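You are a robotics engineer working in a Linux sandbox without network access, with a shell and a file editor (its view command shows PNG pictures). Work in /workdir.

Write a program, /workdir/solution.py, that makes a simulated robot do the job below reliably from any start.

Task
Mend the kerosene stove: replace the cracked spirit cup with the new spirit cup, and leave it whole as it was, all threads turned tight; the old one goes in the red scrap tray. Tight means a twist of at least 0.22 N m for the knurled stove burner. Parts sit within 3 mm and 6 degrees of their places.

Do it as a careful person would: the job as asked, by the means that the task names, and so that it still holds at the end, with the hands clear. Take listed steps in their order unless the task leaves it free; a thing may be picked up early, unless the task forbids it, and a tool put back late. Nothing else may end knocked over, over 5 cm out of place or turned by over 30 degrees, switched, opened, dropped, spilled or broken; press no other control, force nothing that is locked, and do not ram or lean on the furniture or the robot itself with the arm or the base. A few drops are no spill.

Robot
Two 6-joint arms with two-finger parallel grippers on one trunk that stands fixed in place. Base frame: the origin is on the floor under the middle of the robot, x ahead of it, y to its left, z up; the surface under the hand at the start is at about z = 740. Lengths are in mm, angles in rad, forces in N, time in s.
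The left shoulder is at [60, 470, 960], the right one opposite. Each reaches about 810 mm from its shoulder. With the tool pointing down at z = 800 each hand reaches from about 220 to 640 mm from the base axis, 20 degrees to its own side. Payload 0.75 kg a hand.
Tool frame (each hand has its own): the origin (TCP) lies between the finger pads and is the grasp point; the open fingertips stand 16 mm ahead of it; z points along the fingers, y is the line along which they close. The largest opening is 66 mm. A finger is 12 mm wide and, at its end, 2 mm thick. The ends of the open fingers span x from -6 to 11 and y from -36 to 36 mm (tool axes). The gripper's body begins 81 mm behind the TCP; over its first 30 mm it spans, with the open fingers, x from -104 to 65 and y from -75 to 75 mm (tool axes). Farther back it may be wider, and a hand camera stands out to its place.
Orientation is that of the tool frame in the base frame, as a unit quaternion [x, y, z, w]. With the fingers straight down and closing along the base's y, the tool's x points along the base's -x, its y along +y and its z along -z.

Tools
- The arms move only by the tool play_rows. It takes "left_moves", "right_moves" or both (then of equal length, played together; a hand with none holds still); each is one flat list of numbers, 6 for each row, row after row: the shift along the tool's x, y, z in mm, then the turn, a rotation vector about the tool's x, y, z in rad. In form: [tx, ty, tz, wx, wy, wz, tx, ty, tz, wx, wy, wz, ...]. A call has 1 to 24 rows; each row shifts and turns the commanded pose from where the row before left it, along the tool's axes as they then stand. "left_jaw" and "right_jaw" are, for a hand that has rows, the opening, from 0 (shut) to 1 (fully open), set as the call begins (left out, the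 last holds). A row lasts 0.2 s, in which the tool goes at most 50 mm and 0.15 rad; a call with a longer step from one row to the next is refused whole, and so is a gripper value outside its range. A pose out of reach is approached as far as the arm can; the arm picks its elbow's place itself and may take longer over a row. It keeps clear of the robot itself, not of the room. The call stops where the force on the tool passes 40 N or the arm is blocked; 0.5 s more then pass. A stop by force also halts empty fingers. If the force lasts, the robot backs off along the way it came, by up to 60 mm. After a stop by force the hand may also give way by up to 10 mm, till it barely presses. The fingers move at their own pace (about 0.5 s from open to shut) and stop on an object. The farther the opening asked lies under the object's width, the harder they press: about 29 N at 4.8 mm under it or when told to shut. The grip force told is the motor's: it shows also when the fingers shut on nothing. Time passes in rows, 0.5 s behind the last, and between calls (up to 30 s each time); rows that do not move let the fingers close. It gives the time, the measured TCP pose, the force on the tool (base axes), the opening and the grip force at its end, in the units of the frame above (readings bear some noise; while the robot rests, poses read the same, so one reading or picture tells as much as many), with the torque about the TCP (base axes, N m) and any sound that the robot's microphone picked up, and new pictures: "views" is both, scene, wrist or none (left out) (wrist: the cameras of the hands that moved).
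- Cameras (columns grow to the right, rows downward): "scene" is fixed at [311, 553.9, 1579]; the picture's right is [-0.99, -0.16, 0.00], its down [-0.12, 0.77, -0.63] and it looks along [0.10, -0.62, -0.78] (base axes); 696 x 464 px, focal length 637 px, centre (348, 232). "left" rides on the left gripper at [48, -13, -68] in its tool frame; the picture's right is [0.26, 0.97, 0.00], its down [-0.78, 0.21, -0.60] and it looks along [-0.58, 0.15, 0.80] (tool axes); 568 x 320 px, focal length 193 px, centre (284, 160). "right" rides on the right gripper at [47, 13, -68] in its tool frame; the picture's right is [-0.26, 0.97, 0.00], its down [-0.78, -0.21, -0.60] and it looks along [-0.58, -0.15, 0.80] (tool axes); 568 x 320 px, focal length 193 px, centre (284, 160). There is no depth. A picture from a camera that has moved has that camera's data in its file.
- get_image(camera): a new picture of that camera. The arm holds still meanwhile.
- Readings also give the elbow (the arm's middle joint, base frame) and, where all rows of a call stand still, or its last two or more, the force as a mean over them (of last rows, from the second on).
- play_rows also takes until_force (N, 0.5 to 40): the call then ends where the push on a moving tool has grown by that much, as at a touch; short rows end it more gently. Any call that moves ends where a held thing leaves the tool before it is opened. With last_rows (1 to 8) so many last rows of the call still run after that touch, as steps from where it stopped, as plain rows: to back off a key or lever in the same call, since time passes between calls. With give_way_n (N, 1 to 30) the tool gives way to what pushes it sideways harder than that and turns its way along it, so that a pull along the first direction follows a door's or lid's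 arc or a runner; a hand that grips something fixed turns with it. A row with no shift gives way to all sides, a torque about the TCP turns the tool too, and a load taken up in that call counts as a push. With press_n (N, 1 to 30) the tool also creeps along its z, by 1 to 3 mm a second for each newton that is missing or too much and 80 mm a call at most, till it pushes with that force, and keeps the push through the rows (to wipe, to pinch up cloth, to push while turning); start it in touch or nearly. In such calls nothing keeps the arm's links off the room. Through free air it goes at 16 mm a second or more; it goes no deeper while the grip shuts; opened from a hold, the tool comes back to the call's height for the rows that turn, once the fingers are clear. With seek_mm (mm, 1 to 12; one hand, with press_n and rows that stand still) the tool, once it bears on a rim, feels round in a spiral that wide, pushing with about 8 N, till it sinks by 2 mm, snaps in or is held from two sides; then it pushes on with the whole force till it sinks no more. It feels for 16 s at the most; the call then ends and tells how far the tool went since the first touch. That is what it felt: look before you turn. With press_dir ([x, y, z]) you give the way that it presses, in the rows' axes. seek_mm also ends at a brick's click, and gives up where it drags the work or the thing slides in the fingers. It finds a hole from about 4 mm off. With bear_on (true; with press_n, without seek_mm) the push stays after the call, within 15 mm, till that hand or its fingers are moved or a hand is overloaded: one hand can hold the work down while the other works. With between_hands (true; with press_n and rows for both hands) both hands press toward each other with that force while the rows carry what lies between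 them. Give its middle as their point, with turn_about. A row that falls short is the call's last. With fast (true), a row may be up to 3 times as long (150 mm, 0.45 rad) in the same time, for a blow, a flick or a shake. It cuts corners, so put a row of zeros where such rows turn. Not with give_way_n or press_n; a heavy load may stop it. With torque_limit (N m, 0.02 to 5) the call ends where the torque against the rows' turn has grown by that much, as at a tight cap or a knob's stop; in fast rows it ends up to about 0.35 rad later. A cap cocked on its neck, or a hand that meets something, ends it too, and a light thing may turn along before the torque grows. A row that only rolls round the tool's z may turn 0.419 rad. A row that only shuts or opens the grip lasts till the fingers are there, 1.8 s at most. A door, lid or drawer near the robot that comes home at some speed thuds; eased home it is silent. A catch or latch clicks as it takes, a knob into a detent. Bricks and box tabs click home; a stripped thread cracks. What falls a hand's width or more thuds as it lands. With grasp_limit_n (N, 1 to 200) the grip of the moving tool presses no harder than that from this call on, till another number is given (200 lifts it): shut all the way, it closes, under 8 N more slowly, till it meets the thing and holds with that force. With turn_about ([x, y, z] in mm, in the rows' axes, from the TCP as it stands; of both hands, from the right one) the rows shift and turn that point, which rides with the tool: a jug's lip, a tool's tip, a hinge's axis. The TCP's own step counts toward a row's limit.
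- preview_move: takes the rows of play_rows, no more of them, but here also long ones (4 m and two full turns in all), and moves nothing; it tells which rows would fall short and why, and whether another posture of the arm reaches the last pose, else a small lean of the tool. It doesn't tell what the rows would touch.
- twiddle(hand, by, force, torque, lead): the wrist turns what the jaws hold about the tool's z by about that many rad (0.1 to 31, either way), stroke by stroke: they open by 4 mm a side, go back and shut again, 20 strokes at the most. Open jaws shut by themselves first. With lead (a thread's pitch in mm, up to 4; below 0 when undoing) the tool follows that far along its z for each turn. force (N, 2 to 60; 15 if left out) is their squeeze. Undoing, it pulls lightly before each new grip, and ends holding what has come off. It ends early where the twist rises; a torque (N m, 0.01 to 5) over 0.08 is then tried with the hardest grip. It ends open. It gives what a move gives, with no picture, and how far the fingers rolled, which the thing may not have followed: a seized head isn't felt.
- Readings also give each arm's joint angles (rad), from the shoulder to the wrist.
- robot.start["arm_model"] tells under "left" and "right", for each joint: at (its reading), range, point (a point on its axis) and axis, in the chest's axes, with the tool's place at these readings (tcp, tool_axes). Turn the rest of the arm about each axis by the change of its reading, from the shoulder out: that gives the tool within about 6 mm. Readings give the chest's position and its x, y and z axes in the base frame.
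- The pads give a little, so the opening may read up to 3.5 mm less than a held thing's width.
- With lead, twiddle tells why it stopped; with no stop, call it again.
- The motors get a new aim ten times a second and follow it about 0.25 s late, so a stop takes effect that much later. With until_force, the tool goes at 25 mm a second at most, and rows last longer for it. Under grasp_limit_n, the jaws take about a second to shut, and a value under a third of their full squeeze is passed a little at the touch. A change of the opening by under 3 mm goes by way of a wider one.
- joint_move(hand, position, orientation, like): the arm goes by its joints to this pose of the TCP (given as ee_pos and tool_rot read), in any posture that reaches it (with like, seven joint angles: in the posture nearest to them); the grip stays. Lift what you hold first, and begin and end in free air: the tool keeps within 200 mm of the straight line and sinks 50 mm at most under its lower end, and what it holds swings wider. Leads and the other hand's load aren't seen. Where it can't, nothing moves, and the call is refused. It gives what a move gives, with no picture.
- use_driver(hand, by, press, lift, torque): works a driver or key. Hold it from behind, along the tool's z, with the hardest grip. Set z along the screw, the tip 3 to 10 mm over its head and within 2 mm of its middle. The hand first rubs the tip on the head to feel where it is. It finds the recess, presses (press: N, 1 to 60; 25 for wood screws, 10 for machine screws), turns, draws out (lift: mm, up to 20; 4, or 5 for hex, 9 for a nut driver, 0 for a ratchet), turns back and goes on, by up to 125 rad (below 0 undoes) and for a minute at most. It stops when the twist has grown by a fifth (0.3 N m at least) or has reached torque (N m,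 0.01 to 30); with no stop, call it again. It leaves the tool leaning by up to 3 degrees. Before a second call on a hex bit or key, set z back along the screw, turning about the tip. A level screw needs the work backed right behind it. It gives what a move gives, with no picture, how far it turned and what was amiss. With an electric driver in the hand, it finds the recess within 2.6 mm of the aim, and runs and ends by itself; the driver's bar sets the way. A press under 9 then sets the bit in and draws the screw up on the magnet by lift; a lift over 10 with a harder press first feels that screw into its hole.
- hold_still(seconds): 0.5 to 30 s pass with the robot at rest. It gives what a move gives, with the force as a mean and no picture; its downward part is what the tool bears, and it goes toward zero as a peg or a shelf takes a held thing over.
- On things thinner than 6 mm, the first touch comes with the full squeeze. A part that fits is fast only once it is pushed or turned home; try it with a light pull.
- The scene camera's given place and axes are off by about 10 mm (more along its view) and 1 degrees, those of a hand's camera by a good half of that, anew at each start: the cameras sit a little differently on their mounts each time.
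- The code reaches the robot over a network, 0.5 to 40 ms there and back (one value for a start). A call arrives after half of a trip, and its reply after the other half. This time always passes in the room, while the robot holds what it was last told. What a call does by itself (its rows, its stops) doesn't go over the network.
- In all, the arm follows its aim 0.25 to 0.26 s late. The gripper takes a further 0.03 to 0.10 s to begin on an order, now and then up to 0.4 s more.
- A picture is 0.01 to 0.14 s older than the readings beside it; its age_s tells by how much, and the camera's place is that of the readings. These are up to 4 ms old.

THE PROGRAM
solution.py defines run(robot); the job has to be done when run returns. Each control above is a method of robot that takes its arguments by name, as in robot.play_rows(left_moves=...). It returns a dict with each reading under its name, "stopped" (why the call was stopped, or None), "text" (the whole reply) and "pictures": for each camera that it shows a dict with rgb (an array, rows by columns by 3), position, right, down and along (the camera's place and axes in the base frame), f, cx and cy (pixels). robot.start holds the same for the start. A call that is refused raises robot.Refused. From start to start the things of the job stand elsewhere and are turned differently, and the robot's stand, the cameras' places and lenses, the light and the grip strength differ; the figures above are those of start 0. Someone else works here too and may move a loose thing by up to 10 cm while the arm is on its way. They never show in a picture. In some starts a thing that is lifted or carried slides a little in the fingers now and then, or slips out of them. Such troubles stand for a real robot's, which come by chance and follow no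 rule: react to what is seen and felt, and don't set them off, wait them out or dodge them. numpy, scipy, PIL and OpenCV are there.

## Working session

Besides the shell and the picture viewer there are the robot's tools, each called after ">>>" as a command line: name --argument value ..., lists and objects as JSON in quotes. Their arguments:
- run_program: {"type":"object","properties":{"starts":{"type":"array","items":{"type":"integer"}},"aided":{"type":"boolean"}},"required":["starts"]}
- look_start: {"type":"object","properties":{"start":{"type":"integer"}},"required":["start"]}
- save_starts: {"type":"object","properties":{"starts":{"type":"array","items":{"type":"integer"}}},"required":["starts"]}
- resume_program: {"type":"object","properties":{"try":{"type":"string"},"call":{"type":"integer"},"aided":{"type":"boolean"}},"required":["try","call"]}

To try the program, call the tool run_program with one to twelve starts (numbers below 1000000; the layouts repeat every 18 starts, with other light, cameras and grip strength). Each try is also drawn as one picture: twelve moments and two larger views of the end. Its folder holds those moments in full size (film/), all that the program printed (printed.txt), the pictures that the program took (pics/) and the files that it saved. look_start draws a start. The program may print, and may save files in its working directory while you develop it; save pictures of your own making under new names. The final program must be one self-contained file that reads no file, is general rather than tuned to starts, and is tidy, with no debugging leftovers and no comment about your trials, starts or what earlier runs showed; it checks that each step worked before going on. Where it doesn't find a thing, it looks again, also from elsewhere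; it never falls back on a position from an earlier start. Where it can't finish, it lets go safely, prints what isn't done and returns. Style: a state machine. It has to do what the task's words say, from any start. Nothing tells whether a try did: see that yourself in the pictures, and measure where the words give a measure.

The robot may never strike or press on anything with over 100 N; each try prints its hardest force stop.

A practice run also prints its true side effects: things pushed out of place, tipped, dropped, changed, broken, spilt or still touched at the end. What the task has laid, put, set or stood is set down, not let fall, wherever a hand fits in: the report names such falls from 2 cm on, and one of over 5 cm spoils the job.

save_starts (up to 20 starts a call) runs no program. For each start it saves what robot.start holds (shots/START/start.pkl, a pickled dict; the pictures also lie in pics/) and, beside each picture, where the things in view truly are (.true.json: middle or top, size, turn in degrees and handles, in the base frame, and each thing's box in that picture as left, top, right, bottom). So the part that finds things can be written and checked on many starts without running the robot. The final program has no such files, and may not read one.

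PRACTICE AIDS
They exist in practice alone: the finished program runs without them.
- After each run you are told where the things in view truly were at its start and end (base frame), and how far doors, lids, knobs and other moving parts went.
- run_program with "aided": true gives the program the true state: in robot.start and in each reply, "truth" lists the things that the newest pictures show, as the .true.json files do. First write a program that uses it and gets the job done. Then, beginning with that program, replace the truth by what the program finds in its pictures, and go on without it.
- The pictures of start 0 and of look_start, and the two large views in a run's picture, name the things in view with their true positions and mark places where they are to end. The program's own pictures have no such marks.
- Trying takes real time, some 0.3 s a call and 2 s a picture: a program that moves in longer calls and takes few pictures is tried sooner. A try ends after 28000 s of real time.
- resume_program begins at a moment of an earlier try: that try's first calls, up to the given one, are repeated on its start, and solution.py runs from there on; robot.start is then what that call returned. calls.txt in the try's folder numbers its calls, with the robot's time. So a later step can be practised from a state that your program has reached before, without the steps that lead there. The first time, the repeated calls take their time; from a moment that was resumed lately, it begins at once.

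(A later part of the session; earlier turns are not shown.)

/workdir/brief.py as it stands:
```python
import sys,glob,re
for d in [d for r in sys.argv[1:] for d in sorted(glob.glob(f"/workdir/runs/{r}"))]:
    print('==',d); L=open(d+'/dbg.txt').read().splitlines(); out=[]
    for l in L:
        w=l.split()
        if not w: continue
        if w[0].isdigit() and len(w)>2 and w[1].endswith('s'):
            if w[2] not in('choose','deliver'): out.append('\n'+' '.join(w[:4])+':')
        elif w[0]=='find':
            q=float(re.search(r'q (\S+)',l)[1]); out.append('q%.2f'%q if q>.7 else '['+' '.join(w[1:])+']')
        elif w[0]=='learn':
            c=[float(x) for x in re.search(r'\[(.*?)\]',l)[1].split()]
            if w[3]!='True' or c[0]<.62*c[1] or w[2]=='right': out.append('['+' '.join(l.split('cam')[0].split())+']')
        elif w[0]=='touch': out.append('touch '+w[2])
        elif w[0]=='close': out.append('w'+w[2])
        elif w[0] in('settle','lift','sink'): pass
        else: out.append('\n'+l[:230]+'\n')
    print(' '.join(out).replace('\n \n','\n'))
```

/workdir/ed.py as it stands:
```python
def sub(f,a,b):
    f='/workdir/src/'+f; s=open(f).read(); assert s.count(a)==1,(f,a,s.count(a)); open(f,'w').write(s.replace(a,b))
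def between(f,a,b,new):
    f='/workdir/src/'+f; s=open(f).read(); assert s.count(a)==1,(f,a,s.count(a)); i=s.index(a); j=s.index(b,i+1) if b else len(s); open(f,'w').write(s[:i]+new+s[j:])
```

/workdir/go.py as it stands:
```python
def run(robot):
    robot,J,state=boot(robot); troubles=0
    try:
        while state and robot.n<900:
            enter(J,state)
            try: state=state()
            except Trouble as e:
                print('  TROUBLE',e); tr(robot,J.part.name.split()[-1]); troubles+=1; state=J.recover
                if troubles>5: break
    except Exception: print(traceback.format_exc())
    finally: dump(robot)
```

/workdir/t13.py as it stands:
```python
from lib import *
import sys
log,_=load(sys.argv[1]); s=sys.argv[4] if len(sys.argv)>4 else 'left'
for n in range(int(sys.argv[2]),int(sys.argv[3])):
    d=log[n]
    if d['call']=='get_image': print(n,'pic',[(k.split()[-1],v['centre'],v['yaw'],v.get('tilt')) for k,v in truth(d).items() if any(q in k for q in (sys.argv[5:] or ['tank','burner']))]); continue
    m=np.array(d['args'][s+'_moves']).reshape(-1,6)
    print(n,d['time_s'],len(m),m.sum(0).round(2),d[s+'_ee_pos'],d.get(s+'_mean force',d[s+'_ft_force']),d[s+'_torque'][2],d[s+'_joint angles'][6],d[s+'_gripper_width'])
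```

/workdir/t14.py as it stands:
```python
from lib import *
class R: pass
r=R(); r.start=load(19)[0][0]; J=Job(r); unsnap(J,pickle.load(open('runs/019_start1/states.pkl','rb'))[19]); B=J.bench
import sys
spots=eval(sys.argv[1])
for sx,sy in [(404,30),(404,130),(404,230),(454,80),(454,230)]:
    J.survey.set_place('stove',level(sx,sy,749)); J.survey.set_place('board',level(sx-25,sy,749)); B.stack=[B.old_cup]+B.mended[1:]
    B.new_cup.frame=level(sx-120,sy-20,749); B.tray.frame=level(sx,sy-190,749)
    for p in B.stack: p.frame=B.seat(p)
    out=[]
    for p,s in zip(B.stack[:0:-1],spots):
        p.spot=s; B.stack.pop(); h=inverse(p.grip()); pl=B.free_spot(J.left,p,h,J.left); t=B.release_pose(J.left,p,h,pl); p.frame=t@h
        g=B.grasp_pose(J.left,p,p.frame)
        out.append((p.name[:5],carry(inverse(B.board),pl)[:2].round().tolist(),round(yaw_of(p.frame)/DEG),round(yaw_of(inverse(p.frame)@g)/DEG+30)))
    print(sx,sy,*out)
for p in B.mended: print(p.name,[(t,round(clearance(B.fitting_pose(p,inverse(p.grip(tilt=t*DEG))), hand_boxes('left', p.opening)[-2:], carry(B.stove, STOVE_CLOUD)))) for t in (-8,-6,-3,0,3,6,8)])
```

```bash
cd /workdir && ls && wc -l src/*.py go.py mk.py ed.py brief.py t13.py t14.py lib.py && cat src/a_geometry.py src/b_models.py
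```

```text
Cs.pkl
base.py
brief.py
cal.pkl
cal2.pkl
cal3.pkl
e1.py
e10.py
e11.py
e12.py
e13.py
e2.py
e3.py
e4.py
e5.py
e6.py
e7.py
e8.py
e9.py
ed.py
ex.py
go.py
kin.py
last.sh
lib.py
mk.py
mont.py
pics
runs
s1.py
s2.py
s3.py
s4.py
shots
solution.py
src
start0
t1.py
t10.py
t11.py
t12.py
t13.py
t14.py
t2.py
t3.py
t4.py
t5.py
t6.py
t7.py
t8.py
t9.py
v
vis0.py
vis1.py
  169 src/a_geometry.py
   93 src/b_models.py
  180 src/c_vision.py
  235 src/d_arm.py
  150 src/e_survey.py
  206 src/f_bench.py
  383 src/g_job.py
   92 src/z_dev.py
   11 go.py
    8 mk.py
    4 ed.py
   18 brief.py
    8 t13.py
   16 t14.py
   35 lib.py
 1608 total
import itertools

import cv2
import numpy as np
from scipy.spatial.transform import Rotation

DEG = np.pi / 180
BOARD_Z = 749.0
ORIGIN, UP = np.zeros(3), np.array([0.0, 0.0, 1.0])
DOWNWARD = np.diag([-1.0, 1.0, -1.0])


# ---------------------------------------------------------------- poses

def turn(vector):
    return cv2.Rodrigues(np.array(vector, float))[0]


def turn_vector(matrix):
    return Rotation.from_matrix(matrix).as_rotvec()


def pose(position=(0, 0, 0), axes=np.eye(3)):
    matrix = np.eye(4)
    matrix[:3, :3], matrix[:3, 3] = axes, position
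    return matrix


def level(x, y, z, yaw=0.0):
    return pose((x, y, z), turn(UP * yaw))


def inverse(frame):
    return pose(-frame[:3, 3] @ frame[:3, :3], frame[:3, :3].T)


def carry(frame, points):
    return np.asarray(points, float) @ frame[:3, :3].T + frame[:3, 3]


def nudged(frame, step):
    """The frame shifted by step[:3] and turned about its own origin by step[3:]."""
    return pose(frame[:3, 3] + step[:3], turn(step[3:]) @ frame[:3, :3])


def raised(frame, height):
    return pose(frame[:3, 3] + UP * height, frame[:3, :3])


def at_height(frame, z):
    return raised(frame, z - frame[2, 3])


def gap(goal, frame):
    """The step that nudges frame onto goal."""
    return np.r_[goal[:3, 3] - frame[:3, 3], turn_vector(goal[:3, :3] @ frame[:3, :3].T)]


def yaw_of(frame):
    return np.arctan2(-frame[0, 1], frame[1, 1])


def lean_of(frame):
    return np.arccos(np.clip(frame[2, 2], -1, 1))


def wrapped(angle, period=2 * np.pi):
    return (angle + period / 2) % period - period / 2


def size(vector):
    return float(np.linalg.norm(vector))


def span(reach, step):
    count = int(round(reach / step))
    return np.arange(-count, count + 1) * float(step)


def lattice(xs, ys, zs=(0.0,)):
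    return np.stack(np.meshgrid(xs, ys, zs, indexing="ij"), -1).reshape(-1, 3)


# ---------------------------------------------------------------- shapes

class Shape:
    """A rigid body of turned profiles and boxes, with the edges that a camera sees on it."""

    def __init__(self):
        self.cones, self.flanks, self.boxes = [], [], []
        self.points, self.tangents = np.zeros((0, 3)), np.zeros((0, 3))

    def _add(self, points, tangents):
        self.points = np.vstack([self.points, points])
        self.tangents = np.vstack([self.tangents, np.broadcast_to(tangents, points.shape)])
        return self

    def line(self, start, end, count):
        way = np.subtract(end, start)
        return self._add(start + np.outer((np.arange(count) + 0.5) / count, way), way / size(way))

    def loop(self, corners, spacing):
        for start, end in zip(corners, np.roll(corners, -1, axis=0)):
            self.line(start, end, int(size(end - start) / spacing))
        return self

    def circle(self, radius, z, count, at=ORIGIN):
        angle = (np.arange(count) + 0.5) * 2 * np.pi / count
        cos, sin = np.cos(angle), np.sin(angle)
        return self._add(np.c_[radius * cos, radius * sin, z + 0 * cos] + at, np.c_[-sin, cos, 0 * cos])

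    def turned(self, profile, rims=(), flanks=(), spacing=2.5, at=ORIGIN):
        """A profile of (radius, z) pairs; rims and flanks name its corners and sides that show."""
        sides = [(at, *a, *b) for a, b in zip(profile, profile[1:])]
        self.cones += sides
        self.flanks += [(*sides[i], spacing) for i in flanks]
        for i in rims:
            self.circle(*profile[i], max(12, int(2 * np.pi * profile[i][0] / spacing)), at)
        return self

    def box(self, low, high, yaw=0.0, counts=(0, 0, 0)):
        limits, axes = np.array([low, high], float), turn(UP * yaw)
        self.boxes.append((limits, axes))
        for axis, i, j in itertools.product(np.flatnonzero(counts), (0, 1), (0, 1)):
            ends = limits.copy()
            ends[:, axis - 1], ends[:, axis - 2] = limits[i, axis - 1], limits[j, axis - 2]
            self.line(*(ends @ axes.T), counts[axis])
        return self

    def edges(self, eye):
        """Points and tangents of the fixed edges and of the outlines as seen from eye."""
        seen = Shape()._add(self.points, self.tangents)
        for at, r0, z0, r1, z1, spacing in self.flanks:
            x, y, z = eye - at
            cos = (r0 + (z - z0) * (r1 - r0) / (z1 - z0)) / (np.hypot(x, y) + 1e-6)
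            for sign in (-1, 1) if abs(cos) < 0.9 else ():
                axes = turn(UP * (np.arctan2(y, x) + sign * np.arccos(cos)))
                seen.line(at + axes @ (r0, 0, z0), at + axes @ (r1, 0, z1), max(2, int(abs(z1 - z0) / spacing)))
        return seen.points, seen.tangents

    def hides(self, eye, points):
        """Which of the points lie behind this body as seen from eye."""
        rays = points - eye + 1e-9
        far = np.linalg.norm(rays, axis=1)
        rays, far = rays / far[:, None], far - 0.7
        hidden = np.zeros(len(points), bool)
        for at, r0, z0, r1, z1 in self.cones:
            aside = (eye - at)[:2]
            if z0 == z1:
                t = (z0 - eye[2]) / rays[:, 2]
                radius = np.linalg.norm(aside + t[:, None] * rays[:, :2], axis=1)
                hidden |= (t > 0) & (t < far) & ((radius - r0) * (radius - r1) < 0)
                continue
            slope = (r1 - r0) / (z1 - z0)
            radius = r0 + slope * (eye[2] - z0)
            a = rays[:, 0] ** 2 + rays[:, 1] ** 2 - (slope * rays[:, 2]) ** 2
            b = rays[:, :2] @ aside - radius * slope * rays[:, 2]
            square = b * b - a * (aside @ aside - radius ** 2)
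            for sign in (-1, 1):
                t = (sign * np.sqrt(np.maximum(square, 0)) - b) / (a + 1e-12)
                z = eye[2] + t * rays[:, 2]
                hidden |= (square > 1e-3) & (t > 0) & (t < far) & ((z - z0) * (z - z1) < 0)
        for limits, axes in self.boxes:
            t = (limits + [[0.03], [-0.03]] - eye @ axes)[:, None] / (rays @ axes)
            enter, leave = t.min(0).max(1), t.max(0).min(1)
            hidden |= (enter < leave) & (enter > 0) & (enter < far)
        return hidden


BOARD_HALF = np.array([150.0, 380.0])
CORNERS = np.array([[-1, -1, 1], [1, -1, 1], [1, 1, 1], [-1, 1, 1]], float)
BOARD = Shape().loop(CORNERS * [*BOARD_HALF, 0], 14)
BOARD_PEG = np.array([[-90.0, 200.0, 12.0]])


def tank_shape():
    shape = Shape().turned([(63.2, 3), (63.2, 47), (50, 56), (30, 63), (7, 66), (7, 84)], rims=[1], spacing=6)
    shape.turned([(5, 86), (5, 100.7), (3.8, 101.8), (0, 101.8)], rims=[2], flanks=[0])
    for yaw in np.arange(3) * 120 * DEG:
        shape.turned([(2.8, 48), (2.8, 154)], flanks=[0], spacing=9, at=72 * turn(UP * yaw)[:, 0])
        shape.box((69.4, -2.9, 154), (75.1, 2.9, 168.5), yaw, (2, 2, 3))
        shape.box((60.2, -2.9, 154), (69.4, 2.9, 158.3), yaw, (3, 2, 0))
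    return shape


def grate_shape():
    shape = Shape().turned([(60.1, 0.5), (68.4, 0.5), (68.4, 4), (60.1, 4), (60.1, 0.5)], rims=range(4), spacing=5.6)
    shape.turned([(0, 4), (12.1, 4), (12.1, 17.3), (0, 17.3)], rims=[2], spacing=4)
    for fin in range(6):
        shape.box((12, -2.05, 4), (65.2, 2.05, 17.3), (30 + 60 * fin) * DEG, (8, 1, 2))
    return shape


def tray_shape():
    shape = Shape().box((-54, -44, 0), (54, 44, 4))
    for side, (half, length) in enumerate([(60, 40), (50, 50)] * 2):
        axes = turn(UP * side * 90 * DEG)
        for out, low, high, rim in ((half - 5, 0, 24, 0.5), (half, 24, 27, 27)):
            shape.box((out - 3, -length - 8, low), (out, length + 8, high), side * 90 * DEG)
            shape.line(axes @ (out, -length, rim), axes @ (out, length, rim), 18)
    return shape


def stove_cloud():
    """Points on the bare stove that a hand has to miss; the pump may stand beside any of the legs."""
    cloud = Shape().turned([(64, 10), (64, 47), (50, 68), (30, 65), (10, 84), (3, 102)], rims=range(6), spacing=14)
    for leg in range(3):
        way, pump = turn(UP * leg * 120 * DEG)[:, 0], turn(UP * (leg * 120 + 20) * DEG)[:, 0]
        cloud.line(75 * way + 40 * UP, 75 * way + 172 * UP, 14).line(58 * way + 158 * UP, 70 * way + 169 * UP, 3)
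        cloud.line(60 * pump + 55 * UP, 95 * pump + 75 * UP, 4)
    return cloud.points


def hand_boxes(side, width):
    """Lowest and highest corners of boxes that cover fingers, camera and gripper body (tool frame)."""
    finger = np.array([[(-3, 0, 9), (10, 5, 16)], [(-6, 0, 0), (12, 9, 9)], [(-8, 0, -18), (16, 17, 0)],
                       [(-11, 0, -36), (23, 25, -18)], [(-17, 0, -81), (29, 25, -36)]]) + [0, width / 2, 0]
    camera = [(30, -42, -81), (70, 16, -55)] if side == "left" else [(30, -16, -81), (70, 42, -55)]
    return np.sort([*finger, *finger * [1, -1, 1], camera, [(-104, -75, -260), (70, 75, -81)]], axis=1)


def finger_points(width, side):
    """Tip corners of one finger, and the ways in which its edges run back from them (tool frame)."""
    points = np.array([[8.4, 0, 16], [-1.4, -0.1, 16], [8.4, 1.7, 16]]) + [0, width / 2, 0]
    return np.vstack([points, [[0.2, 0.44, -1], [-0.357, 0.1, -1]]]) * [1, side, 1]


def finger_shape(width):
    shape = Shape()
    for side in (-1, 1):
        near, far, outer, outer_way, far_way = finger_points(width, side)
        for start, end, count in ((outer + 28 * outer_way, outer + 2 * outer_way, 14),
                                  (0.85 * near + 0.15 * far, 0.15 * near + 0.85 * far, 10),
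                                  (far + 2 * far_way, far + 40 * far_way, 18)):
            shape.line(*(start, end)[::side], count)
    return shape


def finger_hulls(width):
    """Convex pieces that cover the fingers (tool frame)."""
    blade = [(8.4, 0, 16), (-1.4, 0, 16), (8.4, 1.7, 16), (18.5, 0, -34), (18.5, 24, -34), (-14, 0, -50), (-14, 24, -50)]
    root = [(x, y, z) for x, z in ((17, -28), (24, -37), (28, -45), (29, -55), (25, -70), (-17, -70), (-9, -28))
            for y in (0, 25)]
    return [(np.array(piece) + [0, width / 2, 0]) * [1, side, 1] for piece in (blade, root) for side in (-1, 1)]


TANK, GRATE, TRAY, STOVE_CLOUD = tank_shape(), grate_shape(), tray_shape(), stove_cloud()
CUP = Shape().turned([(5.6, 0), (24.7, 0), (25, 14), (23.8, 14), (23.4, 2.1), (5.6, 2.1), (5.6, 0)], [0, 1, 2, 3, 5], [1])
BURNER = Shape().turned([(0, 0), (9.5, 0), (9.5, 18.2), (18.7, 18.2), (18.7, 33.2), (15.1, 33.2), (15.1, 38.2),
                         (14.1, 39.8), (8.4, 39.8), (8.4, 45.2), (7.2, 47.2), (0, 47.2)], [1, *range(3, 11)], [1, 3])
COLLAR = Shape().turned([(15.6, 0), (23.3, 0), (29.2, 7.2), (29.2, 23.2), (27.9, 23.2), (27.9, 7.9), (22.7, 1.7),
                         (15.6, 1.7), (15.6, 0)], range(8), [2], spacing=3)
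INNER_CAP = Shape().turned([(0, 0), (11.4, 0), (11.4, 20), (10.1, 22.5), (0, 22.5)], [1, 2, 3], [1], spacing=1.8)
OUTER_CAP = Shape().turned([(0, 0), (18.1, 0), (18.1, 29.2), (15.6, 32), (0, 32)], [1, 2, 3], [1])
RING = Shape().circle(68.4, 3, 60).circle(-60.1, 3, 60)

# A tint is the way in which the colour changes across an edge. A paint bounds log(R/G), log(G/B) and G.
DARK, WOOD = np.full(3, -0.58), np.array([0.8, 0, -0.8])
BRASS, COPPER = [(0.05, 0.47, 25), (0.55, 3, 400)], [(0.38, 0.22, 15), (1.0, 0.95, 400)]
RED, GREEN = [(0.38, -0.3, 5), (3, 0.4, 400)], [(-1, -0.15, 0), (0.06, 0.35, 150)]
STEEL, BLACK = [(-0.15, -0.2, 15), (0.24, 0.2, 400)], [(-0.3, -0.3, 0), (0.35, 0.45, 105)]
```

```bash
cd /workdir && cat src/c_vision.py
```

```text
# ---------------------------------------------------------------- pictures

class Picture:
    """One picture of a hand camera. Bodies are (shape, pose in the camera's frame) pairs."""

    def __init__(self, data):
        self.rgb = cv2.GaussianBlur(np.asarray(data["rgb"], np.float32), (0, 0), 0.7)
        self.rgb *= 190 / max(np.percentile(self.rgb[..., 0], 80), 20)
        logs = np.log(self.rgb + 8)
        self.colour = np.dstack([logs[..., :2] - logs[..., 1:], self.rgb[..., 1]])
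        self.focal, self.centre = data["f"], np.array([data["cx"], data["cy"]]) - 0.5
        self.clear = np.zeros(self.rgb.shape[:2], np.uint8)
        self.clear[4:-4, 4:-4] = 1
        self.camera = np.eye(4)
        self._slopes = {}

    def project(self, points):
        return self.centre + self.focal * points[..., :2] / np.maximum(points[..., 2:], 1.0)

    def viewed(self, bodies):
        return [(shape, inverse(self.camera) @ frame) for shape, frame in bodies]

    def cell(self, pixels):
        rows, columns = self.clear.shape
        return (np.clip(pixels[..., 1] + 0.5, 0, rows - 1).astype(int),
                np.clip(pixels[..., 0] + 0.5, 0, columns - 1).astype(int))

    def blank(self, points, margin):
        """Leaves the convex hull of these points out of all later searches."""
        hull = cv2.convexHull(self.project(points).round().astype(np.int32))
        cv2.fillConvexPoly(self.clear, hull, 0)
        cv2.polylines(self.clear, [hull], True, 0, 2 * margin)

    def outline(self, bodies, screens=(), cropped=True):
        """The bodies' visible edges: body number, own coordinates, pixel and normal of each point."""
        found = []
        for number, (shape, frame) in enumerate(bodies):
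            own, tangents = shape.edges(inverse(frame)[:3, 3])
            found.append((np.full(len(own), number), own, carry(frame, own), carry(frame, own + 0.1 * tangents)))
        owner, own, points, ahead = (np.concatenate(column) for column in zip(*found))
        pixels = self.project(points)
        along = self.project(ahead) - pixels
        length = np.linalg.norm(along, axis=1) + 1e-9
        keep = (points[:, 2] > 20) & (length * points[:, 2] > 0.02 * self.focal)
        if cropped:
            keep &= self.clear[self.cell(pixels)] > 0
        for shape, frame in [*bodies, *screens]:
            back = inverse(frame)
            keep[keep] = ~shape.hides(back[:3, 3], carry(back, points[keep]))
        return owner[keep], own[keep], pixels[keep], (along[:, ::-1] * [1, -1] / length[:, None])[keep]

    def strength(self, pixels, normals, blur, tint=None):
        """From 0 to 1, how clearly an edge runs through each pixel; with tint, one along which that colour rises."""
        if blur not in self._slopes:
            smooth = cv2.GaussianBlur(self.rgb, (0, 0), blur) * (np.hypot(blur, 1.2) / 8)
            self._slopes[blur] = cv2.Sobel(smooth, -1, 1, 0), cv2.Sobel(smooth, -1, 0, 1)
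        cell = self.cell(pixels)
        right, down = (slope[cell] for slope in self._slopes[blur])
        across = right * normals[..., :1] + down * normals[..., 1:]
        along = right * normals[..., 1:] - down * normals[..., :1]
        if tint is None:
            across, along = np.linalg.norm(across, axis=-1), np.linalg.norm(along, axis=-1)
        else:
            across, along = across @ tint, np.abs(along @ tint)
        excess = np.maximum(across - 2 * along, 0)
        return excess / (excess + 5) * self.clear[cell]

    def shows(self, pixels, paint):
        cell = self.cell(pixels)
        return np.all((self.colour[cell] > paint[0]) & (self.colour[cell] < paint[1]), axis=-1) * self.clear[cell]

    def painted(self, pixels, paint):
        """The share of the points just inside an outline that show the paint."""
        inside = 0.85 * pixels + 0.15 * pixels.mean(-2, keepdims=True)
        clear = self.clear[self.cell(inside)]
        return self.shows(inside, paint).sum(-1) / np.maximum(clear.sum(-1), 0.3 * clear.shape[-1])

    def rank(self, shape, frames, shifts, blur, tint=None, paint=None, screens=(), least=0.6):
        """(score, pose) for each frame at its best shift, best first; both are given in the camera's parent frame."""
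        view, ranked = inverse(self.camera), []
        for frame in frames:
            _, own, _, normals = self.outline([(shape, view @ frame)], self.viewed(screens), cropped=False)
            if len(own) < 8:
                continue
            points, moves = carry(view @ frame, own).astype(np.float32), (shifts @ view[:3, :3].T).astype(np.float32)
            weights = np.ones(len(shifts))
            if paint is not None:
                sample = self.project(points[::1 + len(own) // 24] + moves[:, None])
                weights = np.minimum(2.5 * self.painted(sample, paint), 1)
            likely = np.flatnonzero(weights > 0.4)
            if len(likely):
                pixels = self.project(points + moves[likely, None])
                shown = np.maximum(self.clear[self.cell(pixels)].sum(1), least * len(own))
                scores = weights[likely] * self.strength(pixels, normals, blur, tint).sum(1) / shown
                ranked.append((scores.max(), pose(shifts[likely[scores.argmax()]]) @ frame))
        return sorted(ranked, key=lambda entry: -entry[0])

    def search(self, shape, frames, shifts, blur, tint=None, **options):
        return next(iter(self.rank(shape, frames, shifts, blur, tint, **options)), (0.0, frames[0]))

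    def match(self, pixels, normals, reach):
        """How far along each normal the nearest clear edge lies, and whether there is one."""
        offsets = span(reach + 1, 0.5)
        lines = pixels[:, None] + offsets[:, None] * normals[:, None]
        beside = (normals[:, ::-1] * [-1, 1])[:, None]
        left, middle, right = (cv2.remap(self.rgb, (lines + k * beside).astype(np.float32), None, cv2.INTER_CUBIC,
                                         borderMode=cv2.BORDER_REPLICATE) for k in (-1, 0, 1))
        profile = (left + middle + right) / 3
        across = np.linalg.norm(profile[:, 2:] - profile[:, :-2], axis=2)
        along = np.linalg.norm(right - left, axis=2)[:, 2:-2] / 2
        before, peak, after, offsets = across[:, :-2], across[:, 1:-1], across[:, 2:], offsets[2:-2]
        is_edge = (peak >= before) & (peak > after) & (peak > 4) & (along < 0.45 * peak)
        merit = is_edge * np.minimum(peak, 40) * np.exp(-(offsets / (0.8 * reach)) ** 2)
        best = np.arange(len(pixels)), merit.argmax(1)
        shift = 0.25 * (before - after)[best] / ((before - 2 * peak + after)[best] - 1e-6)
        return offsets[best[1]] + np.clip(shift, -0.5, 0.5), merit[best] > 0

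    def fit(self, scene, start, mean, information, reaches, screens=()):
        """Moves the parameters of scene(parameters) till its edges lie on the picture's, under a Gaussian prior.

        Gives the parameters, their information matrix, and per body the numbers of matched and of visible points.
        """
        values, posterior = np.array(start, float), information
        for reach in reaches:
            bodies = scene(values)
            owner, own, pixels, normals = self.outline(bodies, self.viewed(screens))
            if len(own) < 8:
                return values, information, np.zeros((len(bodies), 2))
            offsets, found = self.match(pixels, normals, reach)
            jacobian = np.zeros((len(own), len(values)))
            for i, step in enumerate(np.eye(len(values)) * 1e-4):
                frames = np.array([frame for _, frame in scene(values + step)])[owner]
                moved = self.project(np.einsum("nij,nj->ni", frames[:, :3, :3], own) + frames[:, :3, 3])
                jacobian[:, i] = ((moved - pixels) * normals).sum(1) / 1e-4
            weights = found * solitude(pixels, normals) / (1 + (3 * offsets / reach) ** 2) / 0.7 ** 2
            posterior = information + jacobian.T @ (jacobian * weights[:, None])
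            change = np.linalg.solve(posterior, jacobian.T @ (weights * offsets) + information @ (mean - values))
            values += change
        matched = found & (np.abs(offsets - jacobian @ change) < 1.0)
        return values, posterior, np.array([(matched[owner == i].sum(), (owner == i).sum()) for i in range(len(bodies))])

    def refine(self, thing, frame, spread, screens):
        """From 0 to 1, how well the picture bears out the thing near that pose (spread: mm and degrees), and where."""
        def scene(step):
            return self.viewed([(thing.shape, nudged(frame, step))])

        prior = np.diag((np.array(spread) * [1, 1, 1, DEG, DEG, DEG]) ** -2)
        step, _, ((matched, visible),) = self.fit(scene, np.zeros(6), np.zeros(6), prior, (4, 4, 3, 3, 2, 2), screens)
        if visible < 8 or self.painted(self.outline(scene(step), self.viewed(screens), False)[2], thing.paint) < 0.2:
            return 0.0, frame
        return matched / max(visible, 0.45 * len(self.outline(scene(step), cropped=False)[0])), nudged(frame, step)

    def find(self, thing, frames, shifts, spread, screens=(), expected=None, tries=6):
        """The best of the refined poses that start from the search's leading hits and from the expected pose."""
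        hits = self.rank(thing.shape, frames, shifts, 2, paint=thing.paint, least=0.5)[:tries]
        found = [self.refine(thing, frame, spread, screens) for _, frame in hits]
        if expected is not None:
            quality, frame = self.refine(thing, expected, spread, screens)
            found.append((quality + 0.03, frame))
        return max(found, key=lambda entry: entry[0], default=(0.0, None))

    def scan(self, thing, board, spread, screens):
        """Finds the thing anywhere on the board; only tiles that show enough of its paint are searched."""
        shifts, frames = lattice(span(35, 2.5), span(35, 2.5)), []
        for tile in carry(board, lattice(span(140, 70), span(420, 70))):
            pixels = self.project(carry(inverse(self.camera), tile + UP * thing.height / 2 + shifts))
            if self.shows(pixels, thing.paint).sum() * 2.5 ** 2 > 0.25 * min(thing.radius, 40) ** 2:
                frames += [level(*tile, yaw) for yaw in thing.yaws[::2]]
        return self.find(thing, frames, shifts, spread, screens, tries=10)


def solitude(pixels, normals):
    """A weight for each edge point: low where a second edge runs so close by that the two blur into one."""
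    apart = pixels[None] - pixels[:, None]
    across = np.abs(apart[..., 0] * normals[:, :1] + apart[..., 1] * normals[:, 1:])
    along = np.abs(apart[..., 0] * normals[:, 1:] - apart[..., 1] * normals[:, :1])
    crowded = (across > 0.6) & (across < 2.2) & (along < 4) & (np.abs(normals @ normals.T) > 0.97)
    return np.where(crowded.any(1), 0.25, 1.0)
```

```bash
cd /workdir && cat src/d_arm.py
```

```text
# ---------------------------------------------------------------- arms

JOINTS = [0, 1, 3, 4, 5, 6]
WRIST_REACH = 594.0
FULLY_OPEN = 66.0
TOUCH = 6.0
STIFFNESS = 200.0
LEFT_MOUNT = pose((47.7, -12.6, -67.5), turn(np.array([-31.15, -24.0, 72.4]) * DEG))
MOUNTS = {"left": LEFT_MOUNT, "right": np.diag([1, -1, 1, 1]) @ LEFT_MOUNT @ np.diag([-1, 1, 1, 1])}

# An arm's errors: joint zeros, a shift of the whole arm, the camera's mount, and the sag of shoulder and elbow.
ZEROS, SHIFT, MOUNT, SAG = slice(0, 6), slice(6, 9), slice(9, 15), slice(15, 17)
ERROR_SPREAD = np.r_[np.array([0.8, 0.5, 0.5, 3, 3, 3]) * DEG, [10] * 3, [6] * 3, [0.45 * DEG] * 3, [0.5 * DEG] * 2]

# Friction lets a joint rest anywhere within PLAY of its command plus a droop (rad).
PLAY = np.array([4.0, 10.5, 7.5, 2.2, 1.5, 5.3]) / 1000
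DROOP = np.array([0.0, 11.0, -4.0, 0.0, 2.0, 2.0]) / 1000


class Trouble(Exception):
    """A step did not work out."""


class Arm:
    """One arm. Its poses are true ones: the readings, corrected by the errors that the survey finds."""

    def __init__(self, robot, side, errors):
        self.robot, self.side, self.errors = robot, side, errors
        model = robot.start["arm_model"][side]
        chest = pose(robot.start["chest position"], np.transpose(robot.start["chest axes"]))
        left, _, right = np.linalg.svd(np.transpose(model["tool_axes"]))
        self.model_tool = chest @ pose(model["tcp"], left @ right)
        self.model_angles = np.array(model["at"])[JOINTS]
        self.limits = np.array(model["range"])[JOINTS]
        self.pivots = carry(chest, np.array(model["point"])[JOINTS])
        self.axes = np.array([chest[:3, :3] @ model["axis"][i] / size(model["axis"][i]) for i in JOINTS])
        self.shoulder = self.pivots[1]
        self.wrist = carry(inverse(self.model_tool), self.pivots[4])
        self.home = pointing_down(260, 420 if side == "left" else -420, 1080)
        self.droop = DROOP.copy()
        self.read(robot.start)
        self.command = self.angles.copy()

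    def forward(self, angles):
        """The tool's pose as it would be read at these angles, and its Jacobian."""
        frame, pivots, axes = np.eye(4), [], []
        for pivot, axis, angle in zip(self.pivots, self.axes, angles - self.model_angles):
            pivots.append(carry(frame, pivot))
            axes.append(frame[:3, :3] @ axis)
            rotation = turn(axis * angle)
            frame = frame @ pose(pivot - rotation @ pivot, rotation)
        frame = frame @ self.model_tool
        return frame, np.hstack([np.cross(axes, frame[:3, 3] - pivots), axes]).T

    def true_pose(self, angles, errors):
        offsets = errors[ZEROS].copy()
        offsets[1:3] += errors[SAG] * np.sin([angles[1], angles[1] + angles[2]])
        return pose(errors[SHIFT]) @ self.forward(angles + offsets)[0]

    def mount(self, errors=None):
        return nudged(MOUNTS[self.side], (self.errors if errors is None else errors)[MOUNT])

    @property
    def tool(self):
        return self.true_pose(self.angles, self.errors)

    def wrist_way(self, goal):
        """The way from the shoulder to the wrist at that pose."""
        return carry(goal, self.wrist) - self.shoulder - self.errors[SHIFT]

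    def slack(self, goal):
        return WRIST_REACH - size(self.wrist_way(goal))

    def drawn_in(self, goal):
        """The pose, shifted level toward the shoulder as far as the reach asks."""
        inward = self.wrist_way(goal) * [-1, -1, 0]
        for distance in range(0, 400, 4):
            nearer = pose(inward * distance / size(inward)) @ goal
            if self.slack(nearer) > 0 and self.reaches(nearer):
                return nearer
        return goal

    def solve(self, goal):
        """The joint readings at which the tool truly has that pose, with the elbow up and the wrist unflipped."""
        way = goal[:3, 3] - self.shoulder
        bearing = np.arctan2(way[1], way[0]) * self.axes[0][2]
        angles = np.array([bearing, 0.4, 1.5, 0, 1.24, wrapped(bearing - yaw_of(goal) * self.axes[0][2])])
        for _ in range(30):
            step = np.linalg.solve(self.forward(angles)[1], gap(goal, self.true_pose(angles, self.errors)))
            angles += step * min(1, 0.3 / (np.abs(step).max() + 1e-9))
            if size(step) < 1e-5:
                if np.all((angles > self.limits[:, 0] + 0.05) & (angles < self.limits[:, 1] - 0.05)):
                    return angles
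                break
        raise Trouble(f"the {self.side} hand can't reach {goal[:3, 3].round()}")

    def reaches(self, goal):
        try:
            self.solve(goal)
        except Trouble:
            return False
        return True

    def read(self, reply):
        """Takes over a reply; joint angles and tool pose are merged, as each is rounded in its own way."""
        self.reply = reply
        angles = np.array(reply[self.side + "_joint angles"])[JOINTS]
        told = pose(reply[self.side + "_ee_pos"], Rotation.from_quat(reply[self.side + "_tool_rot"]).as_matrix())
        frame, jacobian = self.forward(angles)
        weights = np.array([0.006] * 3 + [0.7] * 3)
        rows = np.vstack([jacobian * weights[:, None], np.eye(6)])
        self.angles = angles + np.linalg.lstsq(rows, np.r_[gap(told, frame) * weights, np.zeros(6)], rcond=None)[0]
        self.width = reply[self.side + "_gripper_width"]
        self.force = np.array(reply.get(self.side + "_mean force", reply[self.side + "_ft_force"]))
        self.twist = reply[self.side + "_torque"][2]

    def play(self, rows, jaw=None, **options):
        """Plays rows and tells whether a torque limit ended them; any other stop is trouble."""
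        if jaw is not None:
            options[self.side + "_jaw"] = float(np.clip(jaw / FULLY_OPEN, 0, 1))
        for first in range(0, len(rows), 24):
            options[self.side + "_moves"] = np.ravel(rows[first:first + 24]).astype(float).tolist()
            self.read(self.robot.play_rows(**options))
            stop = self.reply["stopped"] or next((key for key in self.reply if "out of reach" in key), None)
            if stop:
                self.command, self.droop = self.angles.copy(), DROOP.copy()
                if "torque_limit" in options and "torque" in stop:
                    return True
                raise Trouble(stop)
        return False

    def drive(self, command, step, rest=1, free=True, **options):
        """Takes the commanded pose along a straight line to this joint command; in free air it learns the droop."""
        rows, before, change = [], self.angles, command - self.command
        path = [self.forward(self.command + t * change)[0] for t in np.linspace(0, 1, 9)]
        swing = 8 * max(size(gap(a, b)[3:]) for a, b in zip(path, path[1:]))
        count = int(max(size(gap(path[-1], path[0])[:3]) / step, swing / 0.13)) + 1
        frame = path[0]
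        for t in np.arange(1, count + 1) / count:
            ahead = self.forward(self.command + t * change)[0]
            ahead[:3, 3] = (1 - t) * path[0][:3, 3] + t * path[-1][:3, 3]
            rows.append(gap(inverse(frame) @ ahead, np.eye(4)))
            frame = ahead
        self.command = command
        self.play(rows + [np.zeros(6)] * rest, **options)
        if free:
            lag, moved = self.angles - self.command, self.angles - before
            trust = 0.7 * np.clip(np.abs(moved) / 0.006 - 0.3, 0, 1)
            self.droop = np.clip(self.droop + trust * (lag + np.sign(moved) * PLAY - self.droop), lag - PLAY, lag + PLAY)

    def move(self, goal, step=30, **options):
        """Goes to the pose, with the command set beyond it by what friction will take."""
        wanted = self.solve(self.drawn_in(goal))
        self.drive(wanted - self.droop + PLAY * np.clip((wanted - self.angles) / 0.003, -1, 1), step, **options)

    def trim(self, goal, height_tolerance):
        """One correction. The wrist has the least friction, so it takes what is small and sideways."""
        error, jacobian = gap(goal, self.tool), self.forward(self.angles)[1]
        change = np.linalg.solve(jacobian, error)
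        free = np.r_[np.abs(change[:3]) > [0.003, height_tolerance / 600, 0.004], True, True, True]
        weights = np.array([10, 10, 1, 60, 60, 60])[:, None]
        change[~free] = 0
        change[free] = np.linalg.lstsq(jacobian[:, free] * weights, error * weights[:, 0], rcond=None)[0]
        free &= np.abs(change) > [0.0003, 0.0003, 0.0003, 0.0006, 0.0006, 0.004]
        lead = np.sign(change) * (self.command + self.droop - self.angles)
        self.drive(self.command + free * (0.7 * change + 0.45 * np.sign(change) * (PLAY - lead)), step=6)

    def settle(self, goal, tolerance=0.7, height_tolerance=1.8, tries=7, **options):
        """Goes to the pose and corrects till the tool rests there."""
        self.move(goal, **options)
        for _ in range(tries):
            error = gap(goal, self.tool)
            if size(error[:2]) < tolerance and abs(error[2]) < height_tolerance and size(error[3:]) < 1.2 * DEG:
                return
            if self.force[2] > 2 * TOUCH:
                break
            self.trim(goal, height_tolerance)
        if size(gap(goal, self.tool)[:3] * [1, 1, 0.5]) > tolerance + 1.5:
            raise Trouble(f"something keeps the {self.side} hand from its place")

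    def sink(self, z):
        """Lowers the tool to that height or till something bears it; the shoulder alone keeps it best on its line."""
        for _ in range(7):
            height, command = self.tool[2, 3], self.command.copy()
            if height < z + 1:
                return
            command[1] = max(command[1], self.angles[1] - self.droop[1] + PLAY[1]) - 5 / self.forward(self.angles)[1][2, 1]
            self.drive(command, step=5, rest=2, free=False)
            if self.force[2] > TOUCH and self.tool[2, 3] > height - 1.5:
                return

    def touch_down(self, goal):
        """Lowers the tool gently past the pose till something bears it; gives how far above the pose that is."""
        self.move(raised(goal, 1), step=3, free=False)
        self.sink(goal[2, 3] - 8)
        return self.tool[2, 3] - goal[2, 3]

    def bear_down(self, force):
        """Pushes straight down on what the tool touches, with about that force."""
        for _ in range(3):
            if self.force[2] < 0.8 * force:
                torques = self.forward(self.angles)[1][2] / 1000 * (self.force[2] - force)
                self.drive(self.command + torques / STIFFNESS, step=12, rest=2, free=False)

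    def relax(self):
        """Takes the push off the tool without moving it."""
        self.drive(self.angles - self.droop, step=12, rest=0, free=False)

    def roll(self, angle, rate=0.4, **options):
        """Turns the last joint alone; with the tool pointing down, a positive angle is anticlockwise from above."""
        count = int(abs(angle) / rate) + 1
        self.command = self.command + np.eye(6)[5] * angle
        return self.play([np.eye(6)[5] * -angle / count] * count + [np.zeros(6)] * 2, **options)

    def jaws(self, width):
        self.play([np.zeros(6)] * 2, jaw=width)

    def snapshot(self):
        return Picture(self.robot.get_image(camera=self.side)["pictures"][self.side])

    def blank_fingers(self, picture):
        for hull in finger_hulls(self.width):
            picture.blank(carry(inverse(self.mount()), hull), 3)

    def look(self):
        picture = self.snapshot()
        self.blank_fingers(picture)
        picture.camera = self.tool @ self.mount()
        return picture


def pointing_down(x, y, z, yaw=0.0):
    return level(x, y, z, yaw) @ pose(axes=DOWNWARD)
```

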